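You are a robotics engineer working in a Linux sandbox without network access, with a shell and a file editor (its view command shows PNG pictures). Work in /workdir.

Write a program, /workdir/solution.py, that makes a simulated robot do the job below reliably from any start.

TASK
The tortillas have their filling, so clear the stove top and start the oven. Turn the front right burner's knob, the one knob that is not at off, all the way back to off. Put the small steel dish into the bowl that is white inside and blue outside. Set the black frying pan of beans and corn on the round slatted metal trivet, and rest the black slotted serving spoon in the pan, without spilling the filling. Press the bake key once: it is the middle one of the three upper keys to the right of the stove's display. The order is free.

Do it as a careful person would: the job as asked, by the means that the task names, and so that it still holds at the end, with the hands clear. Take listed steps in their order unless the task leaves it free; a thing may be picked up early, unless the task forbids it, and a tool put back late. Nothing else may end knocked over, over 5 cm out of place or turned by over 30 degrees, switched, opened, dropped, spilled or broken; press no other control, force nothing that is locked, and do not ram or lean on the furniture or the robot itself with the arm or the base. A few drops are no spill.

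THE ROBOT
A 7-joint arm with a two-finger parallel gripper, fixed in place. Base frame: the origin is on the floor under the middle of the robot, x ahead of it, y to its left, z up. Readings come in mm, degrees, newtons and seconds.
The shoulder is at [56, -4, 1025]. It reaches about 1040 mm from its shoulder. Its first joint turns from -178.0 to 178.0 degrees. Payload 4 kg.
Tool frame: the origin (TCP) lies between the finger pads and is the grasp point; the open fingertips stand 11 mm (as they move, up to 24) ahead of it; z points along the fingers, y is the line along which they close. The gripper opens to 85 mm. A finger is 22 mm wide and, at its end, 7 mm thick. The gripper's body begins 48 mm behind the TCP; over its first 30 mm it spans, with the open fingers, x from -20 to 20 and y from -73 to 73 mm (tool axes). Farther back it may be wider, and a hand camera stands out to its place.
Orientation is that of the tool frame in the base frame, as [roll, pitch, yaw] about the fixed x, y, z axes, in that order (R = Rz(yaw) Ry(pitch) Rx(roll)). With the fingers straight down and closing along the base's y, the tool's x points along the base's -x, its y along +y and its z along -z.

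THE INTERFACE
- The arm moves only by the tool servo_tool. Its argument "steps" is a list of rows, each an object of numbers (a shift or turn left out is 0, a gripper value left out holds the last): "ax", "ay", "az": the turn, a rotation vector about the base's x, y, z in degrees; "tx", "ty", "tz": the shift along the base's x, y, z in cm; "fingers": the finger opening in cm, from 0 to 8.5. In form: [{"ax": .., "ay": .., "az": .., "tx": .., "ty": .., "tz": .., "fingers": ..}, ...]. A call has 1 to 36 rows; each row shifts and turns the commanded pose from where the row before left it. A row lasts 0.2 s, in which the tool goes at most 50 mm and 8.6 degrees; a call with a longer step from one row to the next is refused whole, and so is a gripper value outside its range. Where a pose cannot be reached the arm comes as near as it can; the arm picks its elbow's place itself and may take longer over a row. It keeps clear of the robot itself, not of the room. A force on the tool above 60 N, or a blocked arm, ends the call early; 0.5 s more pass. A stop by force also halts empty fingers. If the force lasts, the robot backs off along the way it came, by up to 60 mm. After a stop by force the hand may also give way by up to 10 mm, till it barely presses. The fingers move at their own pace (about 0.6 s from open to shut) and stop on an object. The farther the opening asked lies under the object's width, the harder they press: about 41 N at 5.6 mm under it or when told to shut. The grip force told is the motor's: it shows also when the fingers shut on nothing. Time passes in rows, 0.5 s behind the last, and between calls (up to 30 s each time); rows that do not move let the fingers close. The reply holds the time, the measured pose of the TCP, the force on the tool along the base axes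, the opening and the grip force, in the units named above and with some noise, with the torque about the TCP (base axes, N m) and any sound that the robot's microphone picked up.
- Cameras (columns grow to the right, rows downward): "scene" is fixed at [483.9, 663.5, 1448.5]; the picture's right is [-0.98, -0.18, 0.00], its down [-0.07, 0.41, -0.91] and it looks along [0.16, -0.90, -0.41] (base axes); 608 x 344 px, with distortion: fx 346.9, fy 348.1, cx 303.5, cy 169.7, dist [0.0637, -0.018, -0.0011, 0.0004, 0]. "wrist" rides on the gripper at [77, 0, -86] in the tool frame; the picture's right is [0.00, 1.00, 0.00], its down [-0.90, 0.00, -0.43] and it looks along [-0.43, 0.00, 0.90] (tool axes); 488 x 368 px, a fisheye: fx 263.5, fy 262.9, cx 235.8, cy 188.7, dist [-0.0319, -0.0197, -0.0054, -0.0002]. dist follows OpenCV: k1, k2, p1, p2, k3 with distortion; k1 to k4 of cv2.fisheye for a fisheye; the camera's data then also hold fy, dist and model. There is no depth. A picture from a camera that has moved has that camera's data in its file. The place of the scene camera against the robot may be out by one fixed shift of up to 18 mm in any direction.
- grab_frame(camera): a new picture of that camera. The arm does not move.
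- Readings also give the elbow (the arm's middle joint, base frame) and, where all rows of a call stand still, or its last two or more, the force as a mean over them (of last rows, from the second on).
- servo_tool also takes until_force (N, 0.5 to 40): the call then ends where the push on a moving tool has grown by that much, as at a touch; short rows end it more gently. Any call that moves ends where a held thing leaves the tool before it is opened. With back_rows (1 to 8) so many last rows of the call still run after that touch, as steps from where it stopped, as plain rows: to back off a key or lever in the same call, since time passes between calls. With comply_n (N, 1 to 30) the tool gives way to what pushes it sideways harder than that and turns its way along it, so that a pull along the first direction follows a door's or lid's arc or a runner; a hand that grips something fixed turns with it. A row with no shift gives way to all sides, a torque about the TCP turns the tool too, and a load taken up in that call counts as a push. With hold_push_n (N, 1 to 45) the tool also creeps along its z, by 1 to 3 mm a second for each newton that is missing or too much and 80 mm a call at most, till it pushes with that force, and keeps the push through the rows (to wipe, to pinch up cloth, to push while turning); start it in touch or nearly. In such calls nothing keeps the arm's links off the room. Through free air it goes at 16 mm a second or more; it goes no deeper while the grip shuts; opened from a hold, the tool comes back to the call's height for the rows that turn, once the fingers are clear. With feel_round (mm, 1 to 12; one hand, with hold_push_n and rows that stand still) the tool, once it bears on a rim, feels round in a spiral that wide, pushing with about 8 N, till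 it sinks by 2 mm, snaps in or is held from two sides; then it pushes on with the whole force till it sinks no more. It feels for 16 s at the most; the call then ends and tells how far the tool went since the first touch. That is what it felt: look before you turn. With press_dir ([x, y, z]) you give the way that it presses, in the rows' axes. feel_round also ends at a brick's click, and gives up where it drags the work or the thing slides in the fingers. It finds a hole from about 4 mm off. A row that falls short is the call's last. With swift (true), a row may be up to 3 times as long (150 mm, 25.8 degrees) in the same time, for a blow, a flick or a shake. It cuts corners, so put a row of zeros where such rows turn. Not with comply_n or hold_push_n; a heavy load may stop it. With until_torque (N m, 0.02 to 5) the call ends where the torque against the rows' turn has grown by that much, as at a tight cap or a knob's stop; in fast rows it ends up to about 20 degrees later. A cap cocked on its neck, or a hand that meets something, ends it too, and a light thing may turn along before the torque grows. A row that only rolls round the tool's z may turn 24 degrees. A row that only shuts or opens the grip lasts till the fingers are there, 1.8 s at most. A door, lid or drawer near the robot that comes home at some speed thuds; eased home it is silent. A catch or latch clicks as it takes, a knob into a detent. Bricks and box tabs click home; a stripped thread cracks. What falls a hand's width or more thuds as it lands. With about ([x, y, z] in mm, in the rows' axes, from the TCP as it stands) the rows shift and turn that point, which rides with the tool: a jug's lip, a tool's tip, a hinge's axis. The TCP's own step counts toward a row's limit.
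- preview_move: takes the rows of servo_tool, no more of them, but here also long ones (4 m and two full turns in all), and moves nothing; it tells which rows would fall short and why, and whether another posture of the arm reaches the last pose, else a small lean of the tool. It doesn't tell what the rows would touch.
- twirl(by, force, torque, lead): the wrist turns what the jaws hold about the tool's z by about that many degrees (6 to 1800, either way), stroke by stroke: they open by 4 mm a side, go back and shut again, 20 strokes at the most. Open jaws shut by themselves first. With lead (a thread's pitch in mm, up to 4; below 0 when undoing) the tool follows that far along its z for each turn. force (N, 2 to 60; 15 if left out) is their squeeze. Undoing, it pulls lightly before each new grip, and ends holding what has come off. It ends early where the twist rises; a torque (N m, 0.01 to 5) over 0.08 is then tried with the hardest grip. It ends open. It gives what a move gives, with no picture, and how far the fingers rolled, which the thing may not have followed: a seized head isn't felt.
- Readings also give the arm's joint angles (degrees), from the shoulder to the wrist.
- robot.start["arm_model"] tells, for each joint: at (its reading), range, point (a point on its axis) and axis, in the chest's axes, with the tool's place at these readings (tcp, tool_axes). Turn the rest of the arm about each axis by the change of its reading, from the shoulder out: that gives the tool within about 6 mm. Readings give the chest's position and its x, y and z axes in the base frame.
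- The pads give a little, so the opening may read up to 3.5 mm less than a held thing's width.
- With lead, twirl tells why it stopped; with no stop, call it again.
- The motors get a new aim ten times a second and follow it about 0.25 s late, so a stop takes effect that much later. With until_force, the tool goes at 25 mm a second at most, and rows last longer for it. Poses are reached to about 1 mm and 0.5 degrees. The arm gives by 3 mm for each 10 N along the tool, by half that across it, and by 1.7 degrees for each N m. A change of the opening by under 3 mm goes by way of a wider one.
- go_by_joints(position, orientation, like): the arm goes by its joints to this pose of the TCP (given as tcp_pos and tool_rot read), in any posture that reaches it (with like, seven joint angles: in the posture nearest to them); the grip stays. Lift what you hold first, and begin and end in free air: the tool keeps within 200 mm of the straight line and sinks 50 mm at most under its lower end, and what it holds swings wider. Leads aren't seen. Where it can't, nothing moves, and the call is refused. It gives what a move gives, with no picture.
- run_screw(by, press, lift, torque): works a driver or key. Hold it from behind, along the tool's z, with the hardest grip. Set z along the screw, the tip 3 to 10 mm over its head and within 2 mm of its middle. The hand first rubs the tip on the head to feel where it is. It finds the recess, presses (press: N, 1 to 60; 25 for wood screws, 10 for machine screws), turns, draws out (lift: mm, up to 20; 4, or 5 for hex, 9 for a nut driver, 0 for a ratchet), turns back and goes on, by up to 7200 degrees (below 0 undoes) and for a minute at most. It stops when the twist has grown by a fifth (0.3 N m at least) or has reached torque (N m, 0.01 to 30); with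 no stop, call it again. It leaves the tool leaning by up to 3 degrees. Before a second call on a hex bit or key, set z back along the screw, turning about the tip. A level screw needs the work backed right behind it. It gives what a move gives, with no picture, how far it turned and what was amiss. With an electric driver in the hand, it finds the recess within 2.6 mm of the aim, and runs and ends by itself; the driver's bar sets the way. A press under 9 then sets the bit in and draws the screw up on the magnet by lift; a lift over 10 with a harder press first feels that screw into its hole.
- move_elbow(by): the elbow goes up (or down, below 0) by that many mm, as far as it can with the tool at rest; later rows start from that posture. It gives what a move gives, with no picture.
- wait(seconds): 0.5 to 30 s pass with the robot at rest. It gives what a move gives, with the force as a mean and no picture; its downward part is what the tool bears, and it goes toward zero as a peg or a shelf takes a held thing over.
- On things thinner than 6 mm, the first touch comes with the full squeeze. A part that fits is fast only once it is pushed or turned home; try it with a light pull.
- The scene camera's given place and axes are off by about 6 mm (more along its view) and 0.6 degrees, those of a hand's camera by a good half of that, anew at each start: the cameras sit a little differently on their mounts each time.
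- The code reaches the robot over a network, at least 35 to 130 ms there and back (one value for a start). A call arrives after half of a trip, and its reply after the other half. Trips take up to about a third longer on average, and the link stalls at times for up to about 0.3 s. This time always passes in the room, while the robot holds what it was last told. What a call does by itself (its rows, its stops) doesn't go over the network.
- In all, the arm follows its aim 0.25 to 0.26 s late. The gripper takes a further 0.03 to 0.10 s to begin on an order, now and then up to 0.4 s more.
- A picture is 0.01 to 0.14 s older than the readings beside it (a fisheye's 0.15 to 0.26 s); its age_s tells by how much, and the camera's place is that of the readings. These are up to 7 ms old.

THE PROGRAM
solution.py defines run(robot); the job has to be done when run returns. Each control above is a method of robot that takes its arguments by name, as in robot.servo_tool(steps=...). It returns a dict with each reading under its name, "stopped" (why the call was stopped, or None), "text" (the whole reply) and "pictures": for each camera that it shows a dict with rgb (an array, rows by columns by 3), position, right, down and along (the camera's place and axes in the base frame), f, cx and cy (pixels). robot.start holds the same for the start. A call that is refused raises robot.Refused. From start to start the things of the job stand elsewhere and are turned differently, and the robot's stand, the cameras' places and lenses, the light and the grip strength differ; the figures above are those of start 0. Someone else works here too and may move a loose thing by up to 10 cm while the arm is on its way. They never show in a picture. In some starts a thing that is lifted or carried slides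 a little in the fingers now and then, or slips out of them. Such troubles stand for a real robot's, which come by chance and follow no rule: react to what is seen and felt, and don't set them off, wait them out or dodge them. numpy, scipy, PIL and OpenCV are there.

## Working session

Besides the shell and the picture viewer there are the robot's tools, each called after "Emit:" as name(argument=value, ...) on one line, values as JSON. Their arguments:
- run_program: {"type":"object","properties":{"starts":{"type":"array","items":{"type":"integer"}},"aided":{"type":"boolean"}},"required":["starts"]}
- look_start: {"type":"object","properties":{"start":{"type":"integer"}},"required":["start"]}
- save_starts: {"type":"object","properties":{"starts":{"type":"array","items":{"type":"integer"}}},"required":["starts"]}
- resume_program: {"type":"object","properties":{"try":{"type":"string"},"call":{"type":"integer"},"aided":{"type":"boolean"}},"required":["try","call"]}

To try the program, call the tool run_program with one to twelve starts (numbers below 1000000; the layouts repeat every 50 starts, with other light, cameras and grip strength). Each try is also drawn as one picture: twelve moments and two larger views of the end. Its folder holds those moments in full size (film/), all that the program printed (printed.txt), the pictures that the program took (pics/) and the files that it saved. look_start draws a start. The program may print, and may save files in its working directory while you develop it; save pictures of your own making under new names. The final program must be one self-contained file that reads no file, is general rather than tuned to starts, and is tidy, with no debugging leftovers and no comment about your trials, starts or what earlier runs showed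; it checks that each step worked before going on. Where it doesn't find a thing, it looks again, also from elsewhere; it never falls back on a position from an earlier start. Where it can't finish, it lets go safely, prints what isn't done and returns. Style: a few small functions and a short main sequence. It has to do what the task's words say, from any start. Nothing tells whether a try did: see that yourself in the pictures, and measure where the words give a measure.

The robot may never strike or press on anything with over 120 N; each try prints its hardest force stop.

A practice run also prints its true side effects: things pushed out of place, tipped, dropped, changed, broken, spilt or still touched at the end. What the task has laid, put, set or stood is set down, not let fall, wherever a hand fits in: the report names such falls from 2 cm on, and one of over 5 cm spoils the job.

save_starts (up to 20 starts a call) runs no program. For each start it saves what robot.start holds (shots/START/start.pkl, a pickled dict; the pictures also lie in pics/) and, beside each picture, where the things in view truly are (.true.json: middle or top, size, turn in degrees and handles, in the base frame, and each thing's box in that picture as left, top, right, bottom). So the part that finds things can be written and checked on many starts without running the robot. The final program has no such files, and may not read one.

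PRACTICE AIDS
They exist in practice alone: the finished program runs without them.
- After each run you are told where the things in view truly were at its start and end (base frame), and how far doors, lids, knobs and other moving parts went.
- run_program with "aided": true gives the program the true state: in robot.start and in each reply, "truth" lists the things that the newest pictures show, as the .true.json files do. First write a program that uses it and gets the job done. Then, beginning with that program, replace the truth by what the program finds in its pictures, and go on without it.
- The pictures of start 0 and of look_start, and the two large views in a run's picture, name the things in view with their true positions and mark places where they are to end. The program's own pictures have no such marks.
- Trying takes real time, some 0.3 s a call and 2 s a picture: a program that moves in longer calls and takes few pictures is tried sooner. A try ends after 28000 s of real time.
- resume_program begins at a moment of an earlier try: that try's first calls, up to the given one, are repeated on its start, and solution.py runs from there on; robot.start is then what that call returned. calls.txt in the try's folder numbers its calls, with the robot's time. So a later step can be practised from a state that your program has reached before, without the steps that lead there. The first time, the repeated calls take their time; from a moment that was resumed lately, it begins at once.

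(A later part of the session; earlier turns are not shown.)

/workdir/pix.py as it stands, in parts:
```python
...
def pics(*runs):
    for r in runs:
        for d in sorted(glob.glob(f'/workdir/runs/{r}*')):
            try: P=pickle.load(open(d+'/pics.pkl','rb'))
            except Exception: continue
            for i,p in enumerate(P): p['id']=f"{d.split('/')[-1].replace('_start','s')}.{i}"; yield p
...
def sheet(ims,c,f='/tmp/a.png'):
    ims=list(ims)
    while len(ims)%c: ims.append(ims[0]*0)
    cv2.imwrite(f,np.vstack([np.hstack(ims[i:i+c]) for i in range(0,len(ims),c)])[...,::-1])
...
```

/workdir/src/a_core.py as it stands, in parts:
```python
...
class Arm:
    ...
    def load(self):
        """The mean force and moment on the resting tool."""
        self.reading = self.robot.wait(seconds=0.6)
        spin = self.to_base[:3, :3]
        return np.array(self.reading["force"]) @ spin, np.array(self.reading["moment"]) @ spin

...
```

Emit:
run_program(starts=[4009,4026,5000,5003,5005,5006,5008,5010,5013,5015,5016,5020])

```text
start 4009: the program ran to its end; ended at 543 s after 242 calls; force stops 0; side effects: none; picture: runs/056_start4009/film.png
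truly, at the start (base frame, mm): front right burner knob middle [371.0, -105.0, 838.0], turned to 90.0 degrees (shut 0.0, open 180.0); small steel dish middle [858.0, 152.0, 924.0], turned 132.0 degrees; leftover bowl top [458.0, -691.0, 923.0], turned 79.0 degrees; frying pan middle [551.0, -150.0, 999.0], turned -90.0 degrees; trivet middle [434.0, -484.0, 924.0], turned -177.0 degrees; black slotted spoon middle [630.0, -515.0, 930.0], turned -90.0 degrees
truly, at the end (base frame, mm): front right burner knob middle [371.0, -105.0, 838.0], turned to -0.0 degrees (shut 0.0, open 180.0); small steel dish middle [457.0, -693.0, 935.0], turned 5.0 degrees; leftover bowl top [458.0, -691.0, 923.0], turned 79.0 degrees; frying pan middle [397.0, -547.0, 986.0], turned -114.0 degrees; black slotted spoon middle [411.0, -378.0, 980.0], turned -75.0 degrees; cereal bowl middle [458.0, -691.0, 949.0], turned 79.0 degrees; open bag of shredded cheese middle [736.0, -462.0, 1010.0], turned -92.0 degrees
truly, parts that move: front right burner knob turns from 0 (shut) to 180 (open) degrees: 90 at the start, -0 to 90 on the way, -0 at the end; back right burner knob turns from 0 (shut) to 180 (open) degrees: 0 at the start, 0 to 0 on the way, 0 at the end; bake key slides from 0 (shut) to 2 (open) mm: -0 at the start, -0 to 1.5 on the way, -0 at the end; top drawer slides from 0 (shut) to 475 (open) mm: 0 at the start, 0 to 0 on the way, 0 at the end; browning dial turns from 0 (shut) to 240 (open) degrees: 100 at the start, 100 to 100 on the way, 100 at the end; toaster lever slides from 0 (shut) to 58 (open) mm: -0 at the start, -0 to -0 on the way, -0 at the end; blender power key slides from 0 (shut) to 2 (open) mm: -0 at the start, -0 to -0 on the way, -0 at the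 end; blender pulse key slides from 0 (shut) to 2 (open) mm: -0 at the start, -0 to -0 on the way, -0 at the end
All done.

start 4026: the program ran to its end; ended at 538 s after 241 calls; force stops 0; side effects: none; picture: runs/056_start4026/film.png
truly, at the start (base frame, mm): front right burner knob middle [371.0, -155.0, 838.0], turned to 90.0 degrees (shut 0.0, open 180.0); small steel dish middle [781.0, 104.0, 924.0], turned -89.0 degrees; frying pan middle [551.0, -200.0, 999.0], turned -90.0 degrees; trivet middle [461.0, -448.0, 924.0], turned 83.0 degrees; black slotted spoon middle [630.0, -565.0, 930.0], turned -90.0 degrees; bake key middle [960.0, 35.0, 1144.0], slid to -0.0 (shut 0.0, open 2.0)
truly, at the end (base frame, mm): front right burner knob middle [371.0, -155.0, 838.0], turned to 0.0 degrees (shut 0.0, open 180.0); small steel dish middle [419.0, -701.0, 935.0], turned -137.0 degrees; leftover bowl top [419.0, -695.0, 923.0], turned -173.0 degrees; frying pan middle [413.0, -521.0, 986.0], turned -124.0 degrees; black slotted spoon middle [464.0, -358.0, 981.0], turned -83.0 degrees; bake key middle [960.0, 35.0, 1144.0], slid to -0.0 (shut 0.0, open 2.0); open bag of shredded cheese middle [736.0, -512.0, 1010.0], turned -92.0 degrees; cereal bowl middle [419.0, -695.0, 949.0], turned -173.0 degrees; front right burner cap middle [545.0, -97.0, 930.0], turned -90.0 degrees
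truly, parts that move: front right burner knob turns from 0 (shut) to 180 (open) degrees: 90 at the start, 0 to 90 on the way, 0 at the end; bake key slides from 0 (shut) to 2 (open) mm: -0 at the start, -0 to 1.5 on the way, -0 at the end; back right burner knob turns from 0 (shut) to 180 (open) degrees: 0 at the start, 0 to 0 on the way, 0 at the end; top drawer slides from 0 (shut) to 475 (open) mm: 0 at the start, 0 to 0 on the way, 0 at the end; browning dial turns from 0 (shut) to 240 (open) degrees: 100 at the start, 100 to 100 on the way, 100 at the end; toaster lever slides from 0 (shut) to 58 (open) mm: -0 at the start, -0 to -0 on the way, -0 at the end; blender power key slides from 0 (shut) to 2 (open) mm: -0 at the start, -0 to -0 on the way, -0 at the end; blender pulse key slides from 0 (shut) to 2 (open) mm: -0 at the start, -0 to -0 on the way, -0 at the end
All done.

start 5000: the program ran to its end; ended at 535 s after 233 calls; force stops 0; side effects: none; picture: runs/056_start5000/film.png
truly, at the start (base frame, mm): front right burner knob middle [371.0, -105.0, 838.0], turned to 90.0 degrees (shut 0.0, open 180.0); small steel dish middle [768.0, 145.0, 924.0], turned -164.0 degrees; leftover bowl top [427.0, -786.0, 923.0], turned -159.0 degrees; frying pan middle [551.0, -150.0, 999.0], turned -90.0 degrees; trivet middle [377.0, -551.0, 924.0], turned 31.0 degrees; black slotted spoon middle [630.0, -515.0, 930.0], turned -90.0 degrees; bake key middle [960.0, 85.0, 1144.0], slid to -0.0 (shut 0.0, open 2.0); front tortilla middle [539.0, 348.0, 951.0]
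truly, at the end (base frame, mm): front right burner knob middle [371.0, -105.0, 838.0], turned to -0.0 degrees (shut 0.0, open 180.0); small steel dish middle [427.0, -786.0, 935.0], turned 88.0 degrees; leftover bowl top [427.0, -786.0, 923.0], turned -159.0 degrees; frying pan middle [341.0, -634.0, 986.0], turned -115.0 degrees; black slotted spoon middle [361.0, -464.0, 980.0], turned -75.0 degrees; bake key middle [960.0, 85.0, 1144.0], slid to -0.0 (shut 0.0, open 2.0); cereal bowl middle [427.0, -786.0, 949.0], turned -159.0 degrees; open bag of shredded cheese middle [736.0, -462.0, 1010.0], turned -92.0 degrees; top drawer middle [497.0, -490.0, 778.0], slid to 0.0 (shut 0.0, open 475.0)
truly, parts that move: front right burner knob turns from 0 (shut) to 180 (open) degrees: 90 at the start, -0 to 90 on the way, -0 at the end; bake key slides from 0 (shut) to 2 (open) mm: -0 at the start, -0 to 1.5 on the way, -0 at the end; back right burner knob turns from 0 (shut) to 180 (open) degrees: 0 at the start, 0 to 0 on the way, 0 at the end; top drawer slides from 0 (shut) to 475 (open) mm: 0 at the start, 0 to 0 on the way, 0 at the end; browning dial turns from 0 (shut) to 240 (open) degrees: 100 at the start, 100 to 100 on the way, 100 at the end; toaster lever slides from 0 (shut) to 58 (open) mm: -0 at the start, -0 to -0 on the way, -0 at the end; blender power key slides from 0 (shut) to 2 (open) mm: -0 at the start, -0 to -0 on the way, -0 at the end; blender pulse key slides from 0 (shut) to 2 (open) mm: -0 at the start, -0 to -0 on the way, -0 at the end
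All done.

start 5003: the program ran to its end; ended at 509 s after 236 calls; force stops 0; side effects: none; picture: runs/056_start5003/film.png
truly, at the start (base frame, mm): front right burner knob middle [337.0, 188.0, 838.0], turned to 90.0 degrees (shut 0.0, open 180.0); small steel dish middle [345.0, 570.0, 924.0], turned -60.0 degrees; frying pan middle [496.0, 284.0, 999.0], turned -45.0 degrees; trivet middle [643.0, -50.0, 924.0], turned 82.0 degrees; black slotted spoon middle [810.0, 81.0, 930.0], turned -45.0 degrees; bake key middle [619.0, 739.0, 1144.0], slid to -0.0 (shut 0.0, open 2.0); back right burner knob middle [281.0, 244.0, 838.0], turned to 0.0 degrees (shut 0.0, open 180.0)
truly, at the end (base frame, mm): front right burner knob middle [337.0, 188.0, 838.0], turned to -0.0 degrees (shut 0.0, open 180.0); small steel dish middle [945.0, -267.0, 935.0], turned -89.0 degrees; leftover bowl top [941.0, -264.0, 923.0], turned 22.0 degrees; frying pan middle [674.0, -134.0, 986.0], turned -69.0 degrees; black slotted spoon middle [569.0, 0.0, 980.0], turned -30.0 degrees; bake key middle [619.0, 739.0, 1144.0], slid to -0.0 (shut 0.0, open 2.0); open bag of shredded cheese middle [847.0, 194.0, 1010.0], turned -47.0 degrees
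truly, parts that move: front right burner knob turns from 0 (shut) to 180 (open) degrees: 90 at the start, -0 to 90 on the way, -0 at the end; bake key slides from 0 (shut) to 2 (open) mm: -0 at the start, -0 to 1.5 on the way, -0 at the end; back right burner knob turns from 0 (shut) to 180 (open) degrees: 0 at the start, 0 to 0 on the way, 0 at the end; top drawer slides from 0 (shut) to 475 (open) mm: 0 at the start, 0 to 0 on the way, 0 at the end; browning dial turns from 0 (shut) to 240 (open) degrees: 100 at the start, 100 to 100 on the way, 100 at the end; toaster lever slides from 0 (shut) to 58 (open) mm: -0 at the start, -0 to -0 on the way, -0 at the end; narrow cupboard drawer slides from 0 (shut) to 475 (open) mm: 0 at the start, 0 to 0 on the way, 0 at the end; blender power key slides from 0 (shut) to 2 (open) mm: -0 at the start, -0 to -0 on the way, -0 at the end
All done.

start 5005: the program ran to its end; ended at 556 s after 246 calls; force stops 0; side effects: none; picture: runs/056_start5005/film.png
truly, at the start (base frame, mm): front right burner knob middle [321.0, -205.0, 838.0], turned to 90.0 degrees (shut 0.0, open 180.0); small steel dish middle [760.0, 51.0, 924.0], turned -150.0 degrees; leftover bowl top [329.0, -761.0, 923.0], turned -146.0 degrees; frying pan middle [501.0, -250.0, 999.0], turned -90.0 degrees; trivet middle [369.0, -451.0, 924.0], turned -130.0 degrees; black slotted spoon middle [580.0, -615.0, 930.0], turned -90.0 degrees
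truly, at the end (base frame, mm): front right burner knob middle [321.0, -205.0, 838.0], turned to -0.0 degrees (shut 0.0, open 180.0); small steel dish middle [334.0, -763.0, 935.0], turned 100.0 degrees; leftover bowl top [329.0, -761.0, 923.0], turned -145.0 degrees; frying pan middle [334.0, -531.0, 986.0], turned -114.0 degrees; black slotted spoon middle [350.0, -363.0, 980.0], turned -74.0 degrees; front right burner cap middle [495.0, -147.0, 930.0], turned -90.0 degrees; open bag of shredded cheese middle [686.0, -562.0, 1010.0], turned -92.0 degrees
truly, parts that move: front right burner knob turns from 0 (shut) to 180 (open) degrees: 90 at the start, 0 to 90 on the way, -0 at the end; back right burner knob turns from 0 (shut) to 180 (open) degrees: 0 at the start, 0 to 0 on the way, 0 at the end; bake key slides from 0 (shut) to 2 (open) mm: -0 at the start, -0 to 1.5 on the way, -0 at the end; top drawer slides from 0 (shut) to 475 (open) mm: 0 at the start, 0 to 0 on the way, 0 at the end; browning dial turns from 0 (shut) to 240 (open) degrees: 100 at the start, 100 to 100 on the way, 100 at the end; toaster lever slides from 0 (shut) to 58 (open) mm: -0 at the start, -0 to -0 on the way, -0 at the end; blender power key slides from 0 (shut) to 2 (open) mm: -0 at the start, -0 to -0 on the way, -0 at the end; blender pulse key slides from 0 (shut) to 2 (open) mm: -0 at the start, -0 to -0 on the way, -0 at the end
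All done.

start 5006: the program ran to its end; ended at 585 s after 249 calls; force stops 0; side effects: none; picture: runs/056_start5006/film.png
truly, at the start (base frame, mm): front right burner knob middle [371.0, -205.0, 838.0], turned to 90.0 degrees (shut 0.0, open 180.0); small steel dish middle [872.0, 32.0, 924.0], turned -90.0 degrees; leftover bowl top [396.0, -760.0, 923.0], turned -13.0 degrees; frying pan middle [551.0, -250.0, 999.0], turned -90.0 degrees; trivet middle [407.0, -523.0, 924.0], turned -19.0 degrees; black slotted spoon middle [619.0, -700.0, 930.0], turned -88.0 degrees
truly, at the end (base frame, mm): front right burner knob middle [371.0, -205.0, 838.0], turned to -0.0 degrees (shut 0.0, open 180.0); small steel dish middle [394.0, -756.0, 935.0], turned 161.0 degrees; leftover bowl top [396.0, -760.0, 923.0], turned -13.0 degrees; frying pan middle [370.0, -606.0, 986.0], turned -114.0 degrees; black slotted spoon middle [407.0, -437.0, 980.0], turned -92.0 degrees; cereal bowl middle [396.0, -760.0, 949.0], turned -13.0 degrees; open bag of shredded cheese middle [736.0, -562.0, 1010.0], turned -92.0 degrees; top drawer middle [497.0, -590.0, 778.0], slid to 0.0 (shut 0.0, open 475.0); front right burner cap middle [545.0, -147.0, 930.0], turned -90.0 degrees
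truly, parts that move: front right burner knob turns from 0 (shut) to 180 (open) degrees: 90 at the start, -0 to 90 on the way, -0 at the end; bake key slides from 0 (shut) to 2 (open) mm: -0 at the start, -0 to 1.5 on the way, -0 at the end; back right burner knob turns from 0 (shut) to 180 (open) degrees: 0 at the start, 0 to 0 on the way, 0 at the end; top drawer slides from 0 (shut) to 475 (open) mm: 0 at the start, 0 to 0 on the way, 0 at the end; browning dial turns from 0 (shut) to 240 (open) degrees: 100 at the start, 100 to 100 on the way, 100 at the end; toaster lever slides from 0 (shut) to 58 (open) mm: -0 at the start, -0 to -0 on the way, -0 at the end; blender power key slides from 0 (shut) to 2 (open) mm: -0 at the start, -0 to -0 on the way, -0 at the end; blender pulse key slides from 0 (shut) to 2 (open) mm: -0 at the start, -0 to -0 on the way, -0 at the end
spoon_into_pan: a move was stopped: stopped in row 8: the held thing left the tool; the commanded pose is now the measured one
All done.

start 5008: the program ran to its end; ended at 594 s after 263 calls; force stops 0; side effects: none; picture: runs/056_start5008/film.png
truly, at the start (base frame, mm): front right burner knob middle [371.0, 95.0, 838.0], turned to 90.0 degrees (shut 0.0, open 180.0); small steel dish middle [724.0, 348.0, 924.0], turned 136.0 degrees; leftover bowl top [465.0, -710.0, 923.0], turned 52.0 degrees; frying pan middle [551.0, 50.0, 999.0], turned -90.0 degrees; trivet middle [447.0, -383.0, 924.0], turned 4.0 degrees; black slotted spoon middle [630.0, -315.0, 930.0], turned -90.0 degrees; bake key middle [960.0, 285.0, 1144.0], slid to -0.0 (shut 0.0, open 2.0)
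truly, at the end (base frame, mm): front right burner knob middle [371.0, 95.0, 838.0], turned to -0.0 degrees (shut 0.0, open 180.0); small steel dish middle [462.0, -715.0, 935.0], turned 104.0 degrees; leftover bowl top [465.0, -710.0, 923.0], turned 52.0 degrees; frying pan middle [397.0, -456.0, 986.0], turned -125.0 degrees; black slotted spoon middle [449.0, -296.0, 980.0], turned -86.0 degrees; bake key middle [960.0, 285.0, 1144.0], slid to -0.0 (shut 0.0, open 2.0); open bag of shredded cheese middle [736.0, -262.0, 1010.0], turned -92.0 degrees
truly, parts that move: front right burner knob turns from 0 (shut) to 180 (open) degrees: 90 at the start, 0 to 90 on the way, -0 at the end; bake key slides from 0 (shut) to 2 (open) mm: -0 at the start, -0 to 1.5 on the way, -0 at the end; back right burner knob turns from 0 (shut) to 180 (open) degrees: 0 at the start, 0 to 0 on the way, 0 at the end; top drawer slides from 0 (shut) to 475 (open) mm: 0 at the start, 0 to 0 on the way, 0 at the end; browning dial turns from 0 (shut) to 240 (open) degrees: 100 at the start, 100 to 100 on the way, 100 at the end; toaster lever slides from 0 (shut) to 58 (open) mm: -0 at the start, -0 to -0 on the way, -0 at the end; blender power key slides from 0 (shut) to 2 (open) mm: -0 at the start, -0 to -0 on the way, -0 at the end; blender pulse key slides from 0 (shut) to 2 (open) mm: -0 at the start, -0 to -0 on the way, -0 at the end
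All done.

start 5010: the program ran to its end; ended at 546 s after 248 calls; force stops 0; side effects: none; picture: runs/056_start5010/film.png
truly, at the start (base frame, mm): front right burner knob middle [321.0, -155.0, 838.0], turned to 90.0 degrees (shut 0.0, open 180.0); small steel dish middle [800.0, 114.0, 924.0], turned 99.0 degrees; leftover bowl top [423.0, -722.0, 923.0], turned -22.0 degrees; frying pan middle [501.0, -200.0, 999.0], turned -90.0 degrees; trivet middle [304.0, -441.0, 924.0], turned -177.0 degrees; black slotted spoon middle [580.0, -565.0, 930.0], turned -90.0 degrees; right grate middle [614.0, -97.0, 927.0], turned -90.0 degrees; front tortilla middle [489.0, 298.0, 951.0]; baking sheet middle [582.0, 306.0, 959.0], turned -90.0 degrees; left grate middle [614.0, 297.0, 927.0], turned -90.0 degrees; back right burner cap middle [732.0, -97.0, 930.0], turned -90.0 degrees; back tortilla middle [684.0, 292.0, 952.0]; back right burner knob middle [321.0, -76.0, 838.0], turned to 0.0 degrees (shut 0.0, open 180.0); back left burner knob middle [321.0, 276.0, 838.0], turned to 0.0 degrees (shut 0.0, open 180.0)
truly, at the end (base frame, mm): front right burner knob middle [321.0, -155.0, 838.0], turned to -0.0 degrees (shut 0.0, open 180.0); small steel dish middle [423.0, -721.0, 935.0], turned -29.0 degrees; leftover bowl top [423.0, -722.0, 923.0], turned -22.0 degrees; frying pan middle [275.0, -524.0, 986.0], turned -110.0 degrees; black slotted spoon middle [281.0, -360.0, 980.0], turned -70.0 degrees
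truly, parts that move: front right burner knob turns from 0 (shut) to 180 (open) degrees: 90 at the start, -0 to 90 on the way, -0 at the end; back right burner knob turns from 0 (shut) to 180 (open) degrees: 0 at the start, 0 to 0 on the way, 0 at the end; back left burner knob turns from 0 (shut) to 180 (open) degrees: 0 at the start, 0 to 0 on the way, 0 at the end; bake key slides from 0 (shut) to 2 (open) mm: -0 at the start, -0 to 1.5 on the way, -0 at the end; top drawer slides from 0 (shut) to 475 (open) mm: 0 at the start, 0 to 0 on the way, 0 at the end; browning dial turns from 0 (shut) to 240 (open) degrees: 100 at the start, 100 to 100 on the way, 100 at the end; toaster lever slides from 0 (shut) to 58 (open) mm: -0 at the start, -0 to -0 on the way, -0 at the end; blender power key slides from 0 (shut) to 2 (open) mm: -0 at the start, -0 to -0 on the way, -0 at the end
All done.

start 5013: the program ran to its end; ended at 562 s after 239 calls; force stops 0; side effects: none; picture: runs/056_start5013/film.png
truly, at the start (base frame, mm): front right burner knob middle [372.0, 82.0, 838.0], turned to 90.0 degrees (shut 0.0, open 180.0); small steel dish middle [558.0, 604.0, 924.0], turned -45.0 degrees; frying pan middle [531.0, 178.0, 999.0], turned -45.0 degrees; trivet middle [561.0, -54.0, 924.0], turned 63.0 degrees; black slotted spoon middle [827.0, -161.0, 930.0], turned -100.0 degrees; bake key middle [654.0, 634.0, 1144.0], slid to -0.0 (shut 0.0, open 2.0)
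truly, at the end (base frame, mm): front right burner knob middle [372.0, 82.0, 838.0], turned to 0.0 degrees (shut 0.0, open 180.0); small steel dish middle [930.0, -439.0, 935.0], turned -155.0 degrees; leftover bowl top [924.0, -441.0, 923.0], turned -45.0 degrees; frying pan middle [599.0, -134.0, 986.0], turned -64.0 degrees; black slotted spoon middle [491.0, 9.0, 980.0], turned -40.0 degrees; bake key middle [654.0, 634.0, 1144.0], slid to -0.0 (shut 0.0, open 2.0); front right burner cap middle [454.0, 246.0, 930.0], turned -45.0 degrees
truly, parts that move: front right burner knob turns from 0 (shut) to 180 (open) degrees: 90 at the start, -0 to 90 on the way, 0 at the end; bake key slides from 0 (shut) to 2 (open) mm: -0 at the start, -0 to 1.5 on the way, -0 at the end; back right burner knob turns from 0 (shut) to 180 (open) degrees: 0 at the start, 0 to 0 on the way, 0 at the end; top drawer slides from 0 (shut) to 475 (open) mm: 0 at the start, 0 to 0 on the way, 0 at the end; browning dial turns from 0 (shut) to 240 (open) degrees: 100 at the start, 100 to 100 on the way, 100 at the end; toaster lever slides from 0 (shut) to 58 (open) mm: -0 at the start, -0 to -0 on the way, -0 at the end; narrow cupboard drawer slides from 0 (shut) to 475 (open) mm: 0 at the start, 0 to 0 on the way, 0 at the end; blender power key slides from 0 (shut) to 2 (open) mm: -0 at the start, -0 to -0 on the way, -0 at the end
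All done.

start 5015: the program ran to its end; ended at 596 s after 258 calls; force stops 0; side effects: none; picture: runs/056_start5015/film.png
truly, at the start (base frame, mm): front right burner knob middle [271.0, -205.0, 838.0], turned to 90.0 degrees (shut 0.0, open 180.0); small steel dish middle [657.0, 61.0, 924.0], turned 89.0 degrees; leftover bowl top [316.0, -840.0, 923.0], turned -67.0 degrees; frying pan middle [451.0, -250.0, 999.0], turned -90.0 degrees; trivet middle [276.0, -506.0, 924.0], turned 145.0 degrees; black slotted spoon middle [532.0, -735.0, 930.0], turned 92.0 degrees
truly, at the end (base frame, mm): front right burner knob middle [271.0, -205.0, 838.0], turned to 0.0 degrees (shut 0.0, open 180.0); small steel dish middle [317.0, -842.0, 935.0], turned 42.0 degrees; leftover bowl top [316.0, -840.0, 923.0], turned -67.0 degrees; frying pan middle [234.0, -583.0, 986.0], turned -119.0 degrees; black slotted spoon middle [345.0, -445.0, 979.0], turned -140.0 degrees
truly, parts that move: front right burner knob turns from 0 (shut) to 180 (open) degrees: 90 at the start, -0 to 90 on the way, 0 at the end; back right burner knob turns from 0 (shut) to 180 (open) degrees: 0 at the start, 0 to 0 on the way, 0 at the end; bake key slides from 0 (shut) to 2 (open) mm: -0 at the start, -0 to 1.5 on the way, -0 at the end; top drawer slides from 0 (shut) to 475 (open) mm: 0 at the start, 0 to 0 on the way, 0 at the end; browning dial turns from 0 (shut) to 240 (open) degrees: 100 at the start, 100 to 100 on the way, 100 at the end; toaster lever slides from 0 (shut) to 58 (open) mm: -0 at the start, -0 to -0 on the way, -0 at the end; blender power key slides from 0 (shut) to 2 (open) mm: -0 at the start, -0 to -0 on the way, -0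 at the end; blender pulse key slides from 0 (shut) to 2 (open) mm: -0 at the start, -0 to -0 on the way, -0 at the end
All done.

start 5016: the program ran to its end; ended at 586 s after 264 calls; force stops 0; side effects: none; picture: runs/056_start5016/film.png
truly, at the start (base frame, mm): front right burner knob middle [266.0, 259.0, 838.0], turned to 90.0 degrees (shut 0.0, open 180.0); small steel dish middle [401.0, 754.0, 924.0], turned -37.0 degrees; frying pan middle [425.0, 355.0, 999.0], turned -45.0 degrees; trivet middle [515.0, 1.0, 924.0], turned -160.0 degrees; black slotted spoon middle [739.0, 152.0, 930.0], turned -45.0 degrees; bake key middle [548.0, 810.0, 1144.0], slid to -0.0 (shut 0.0, open 2.0); top drawer middle [628.0, 76.0, 778.0], slid to 0.0 (shut 0.0, open 475.0)
truly, at the end (base frame, mm): front right burner knob middle [266.0, 259.0, 838.0], turned to -0.0 degrees (shut 0.0, open 180.0); small steel dish middle [936.0, -120.0, 935.0], turned -135.0 degrees; leftover bowl top [936.0, -119.0, 923.0], turned -104.0 degrees; frying pan middle [559.0, -76.0, 986.0], turned -59.0 degrees; black slotted spoon middle [433.0, 38.0, 980.0], turned -21.0 degrees; bake key middle [548.0, 810.0, 1144.0], slid to -0.0 (shut 0.0, open 2.0)
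truly, parts that move: front right burner knob turns from 0 (shut) to 180 (open) degrees: 90 at the start, -0 to 90 on the way, -0 at the end; bake key slides from 0 (shut) to 2 (open) mm: -0 at the start, -0 to 1.5 on the way, -0 at the end; top drawer slides from 0 (shut) to 475 (open) mm: 0 at the start, 0 to 0 on the way, 0 at the end; back right burner knob turns from 0 (shut) to 180 (open) degrees: 0 at the start, 0 to 0 on the way, 0 at the end; browning dial turns from 0 (shut) to 240 (open) degrees: 100 at the start, 100 to 100 on the way, 100 at the end; toaster lever slides from 0 (shut) to 58 (open) mm: -0 at the start, -0 to -0 on the way, -0 at the end; blender power key slides from 0 (shut) to 2 (open) mm: -0 at the start, -0 to -0 on the way, -0 at the end; blender pulse key slides from 0 (shut) to 2 (open) mm: -0 at the start, -0 to -0 on the way, -0 at the end
All done.

start 5020: the program ran to its end; ended at 551 s after 249 calls; force stops 0; side effects: none; picture: runs/056_start5020/film.png
truly, at the start (base frame, mm): front right burner knob middle [321.0, -155.0, 838.0], turned to 90.0 degrees (shut 0.0, open 180.0); small steel dish middle [709.0, 94.0, 924.0], turned -89.0 degrees; leftover bowl top [394.0, -812.0, 923.0], turned -158.0 degrees; frying pan middle [501.0, -200.0, 999.0], turned -90.0 degrees; trivet middle [372.0, -444.0, 924.0], turned -124.0 degrees; black slotted spoon middle [580.0, -565.0, 930.0], turned -90.0 degrees; back right burner knob middle [321.0, -76.0, 838.0], turned to 0.0 degrees (shut 0.0, open 180.0); front tortilla middle [489.0, 298.0, 951.0]; right grate middle [614.0, -97.0, 927.0], turned -90.0 degrees; back left burner knob middle [321.0, 276.0, 838.0], turned to 0.0 degrees (shut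 0.0, open 180.0); baking sheet middle [582.0, 306.0, 959.0], turned -90.0 degrees; left grate middle [614.0, 297.0, 927.0], turned -90.0 degrees; back right burner cap middle [732.0, -97.0, 930.0], turned -90.0 degrees; front left burner knob middle [321.0, 355.0, 838.0], turned to 0.0 degrees (shut 0.0, open 180.0); back tortilla middle [684.0, 292.0, 952.0]
truly, at the end (base frame, mm): front right burner knob middle [321.0, -155.0, 838.0], turned to 0.0 degrees (shut 0.0, open 180.0); small steel dish middle [398.0, -814.0, 935.0], turned -113.0 degrees; leftover bowl top [394.0, -812.0, 923.0], turned -159.0 degrees; frying pan middle [336.0, -525.0, 986.0], turned -114.0 degrees; black slotted spoon middle [354.0, -357.0, 980.0], turned -73.0 degrees; open bag of shredded cheese middle [686.0, -512.0, 1010.0], turned -92.0 degrees
truly, parts that move: front right burner knob turns from 0 (shut) to 180 (open) degrees: 90 at the start, 0 to 90 on the way, 0 at the end; back right burner knob turns from 0 (shut) to 180 (open) degrees: 0 at the start, 0 to 0 on the way, 0 at the end; back left burner knob turns from 0 (shut) to 180 (open) degrees: 0 at the start, 0 to 0 on the way, 0 at the end; front left burner knob turns from 0 (shut) to 180 (open) degrees: 0 at the start, 0 to 0 on the way, 0 at the end; bake key slides from 0 (shut) to 2 (open) mm: -0 at the start, -0 to 1.5 on the way, -0 at the end; top drawer slides from 0 (shut) to 475 (open) mm: 0 at the start, 0 to 0 on the way, 0 at the end; browning dial turns from 0 (shut) to 240 (open) degrees: 100 at the start, 100 to 100 on the way, 100 at the end; toaster lever slides from 0 (shut) to 58 (open) mm: -0 at the start, -0 to -0 on the way, -0 at the end
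All done.
```

```bash
cd /workdir; python3 rep.py 056 -s | cut -c1-200; OMP_NUM_THREADS=1 timeout 400 python3 legs.py 056 | head -9 | sed 's/np.int64//g'; cat > ends.py <<'E'
"""ends.py RUN : last pan picture and last bowl picture of each try"""
import sys; from pix import *
ims=[]
for d in sorted(glob.glob(f'runs/{sys.argv[1]}*')):
    P=pickle.load(open(d+'/pics.pkl','rb')); a=[p for p in P if 'pan_is_on' in p['where']][-1]; b=[p for p in P if 'dish_is_in' in p['where']][-1]
    im=cv2.resize(a['data']['rgb'],(366,276)); h,w=b['data']['rgb'].shape[:2]; im[-90:,:90]=cv2.resize(b['data']['rgb'][h//2-110:h//2+50,w//2-85:w//2+75],(90,90))
    ims.append(lab(im,d[5:]))
sheet(ims,4,'v.png')
E
python3 ends.py 056
```

```text
056s5006 TROUBLE a move was stopped: stopped in row 8: the held thing left the tool; the commanded pose is now the measured one call 139 move:432<pick:958<p
spot_stove ok 12 of 12 [59.  59.5 67.  74.9]
measure_stove ok 24 of 24 [52.  58.3 71.5 77. ]
spot_pan ok 135 of 135 [67. 72. 77. 81.]
spot_bowl ok 60 of 60 [35.  43.  58.  73.2]
shows_dish 24 of 36
spot_dish ok 35 of 37 [53.  59.6 81.  93.4]
spot_spoon ok 37 of 39 [42.  71.8 82.  88. ]
spot_shifted ok 24 of 26 [19. 44. 72. 86.]
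shows_spoon 24 of 24
spot_trivet ok 26 of 26 [63.  72.  80.5 83. ]
spot_far_trivet ok 35 of 96 [ 5. 21. 40. 68.]
spot_key ok 12 of 12 [71.  75.5 88.  91.9]
1170 legs; under 0/5/10/15/20: [(0), (3), (6), (8), (16)]
1.1 1 60 056_start4026 146 29.0 spoon_into_pan:1162
1.4 1 60 056_start5016 148 29.0 spoon_into_pan:1162
2.1 2 60 056_start5000 137 29.0 spoon_into_pan:1162
5.9 6 60 056_start5010 149 20.0 spoon_into_pan:1162
6.4 6 60 056_start5020 150 19.0 spoon_into_pan:1162
9.1 38 9 056_start5015 151 1.0 begin:406<pick:946<pick_spoon:1135<spoon_into_pan:1155
10.3 10 60 056_start4009 145 27.0 spoon_into_pan:1162
10.9 11 60 056_start5008 150 28.0 spoon_into_pan:1162
```

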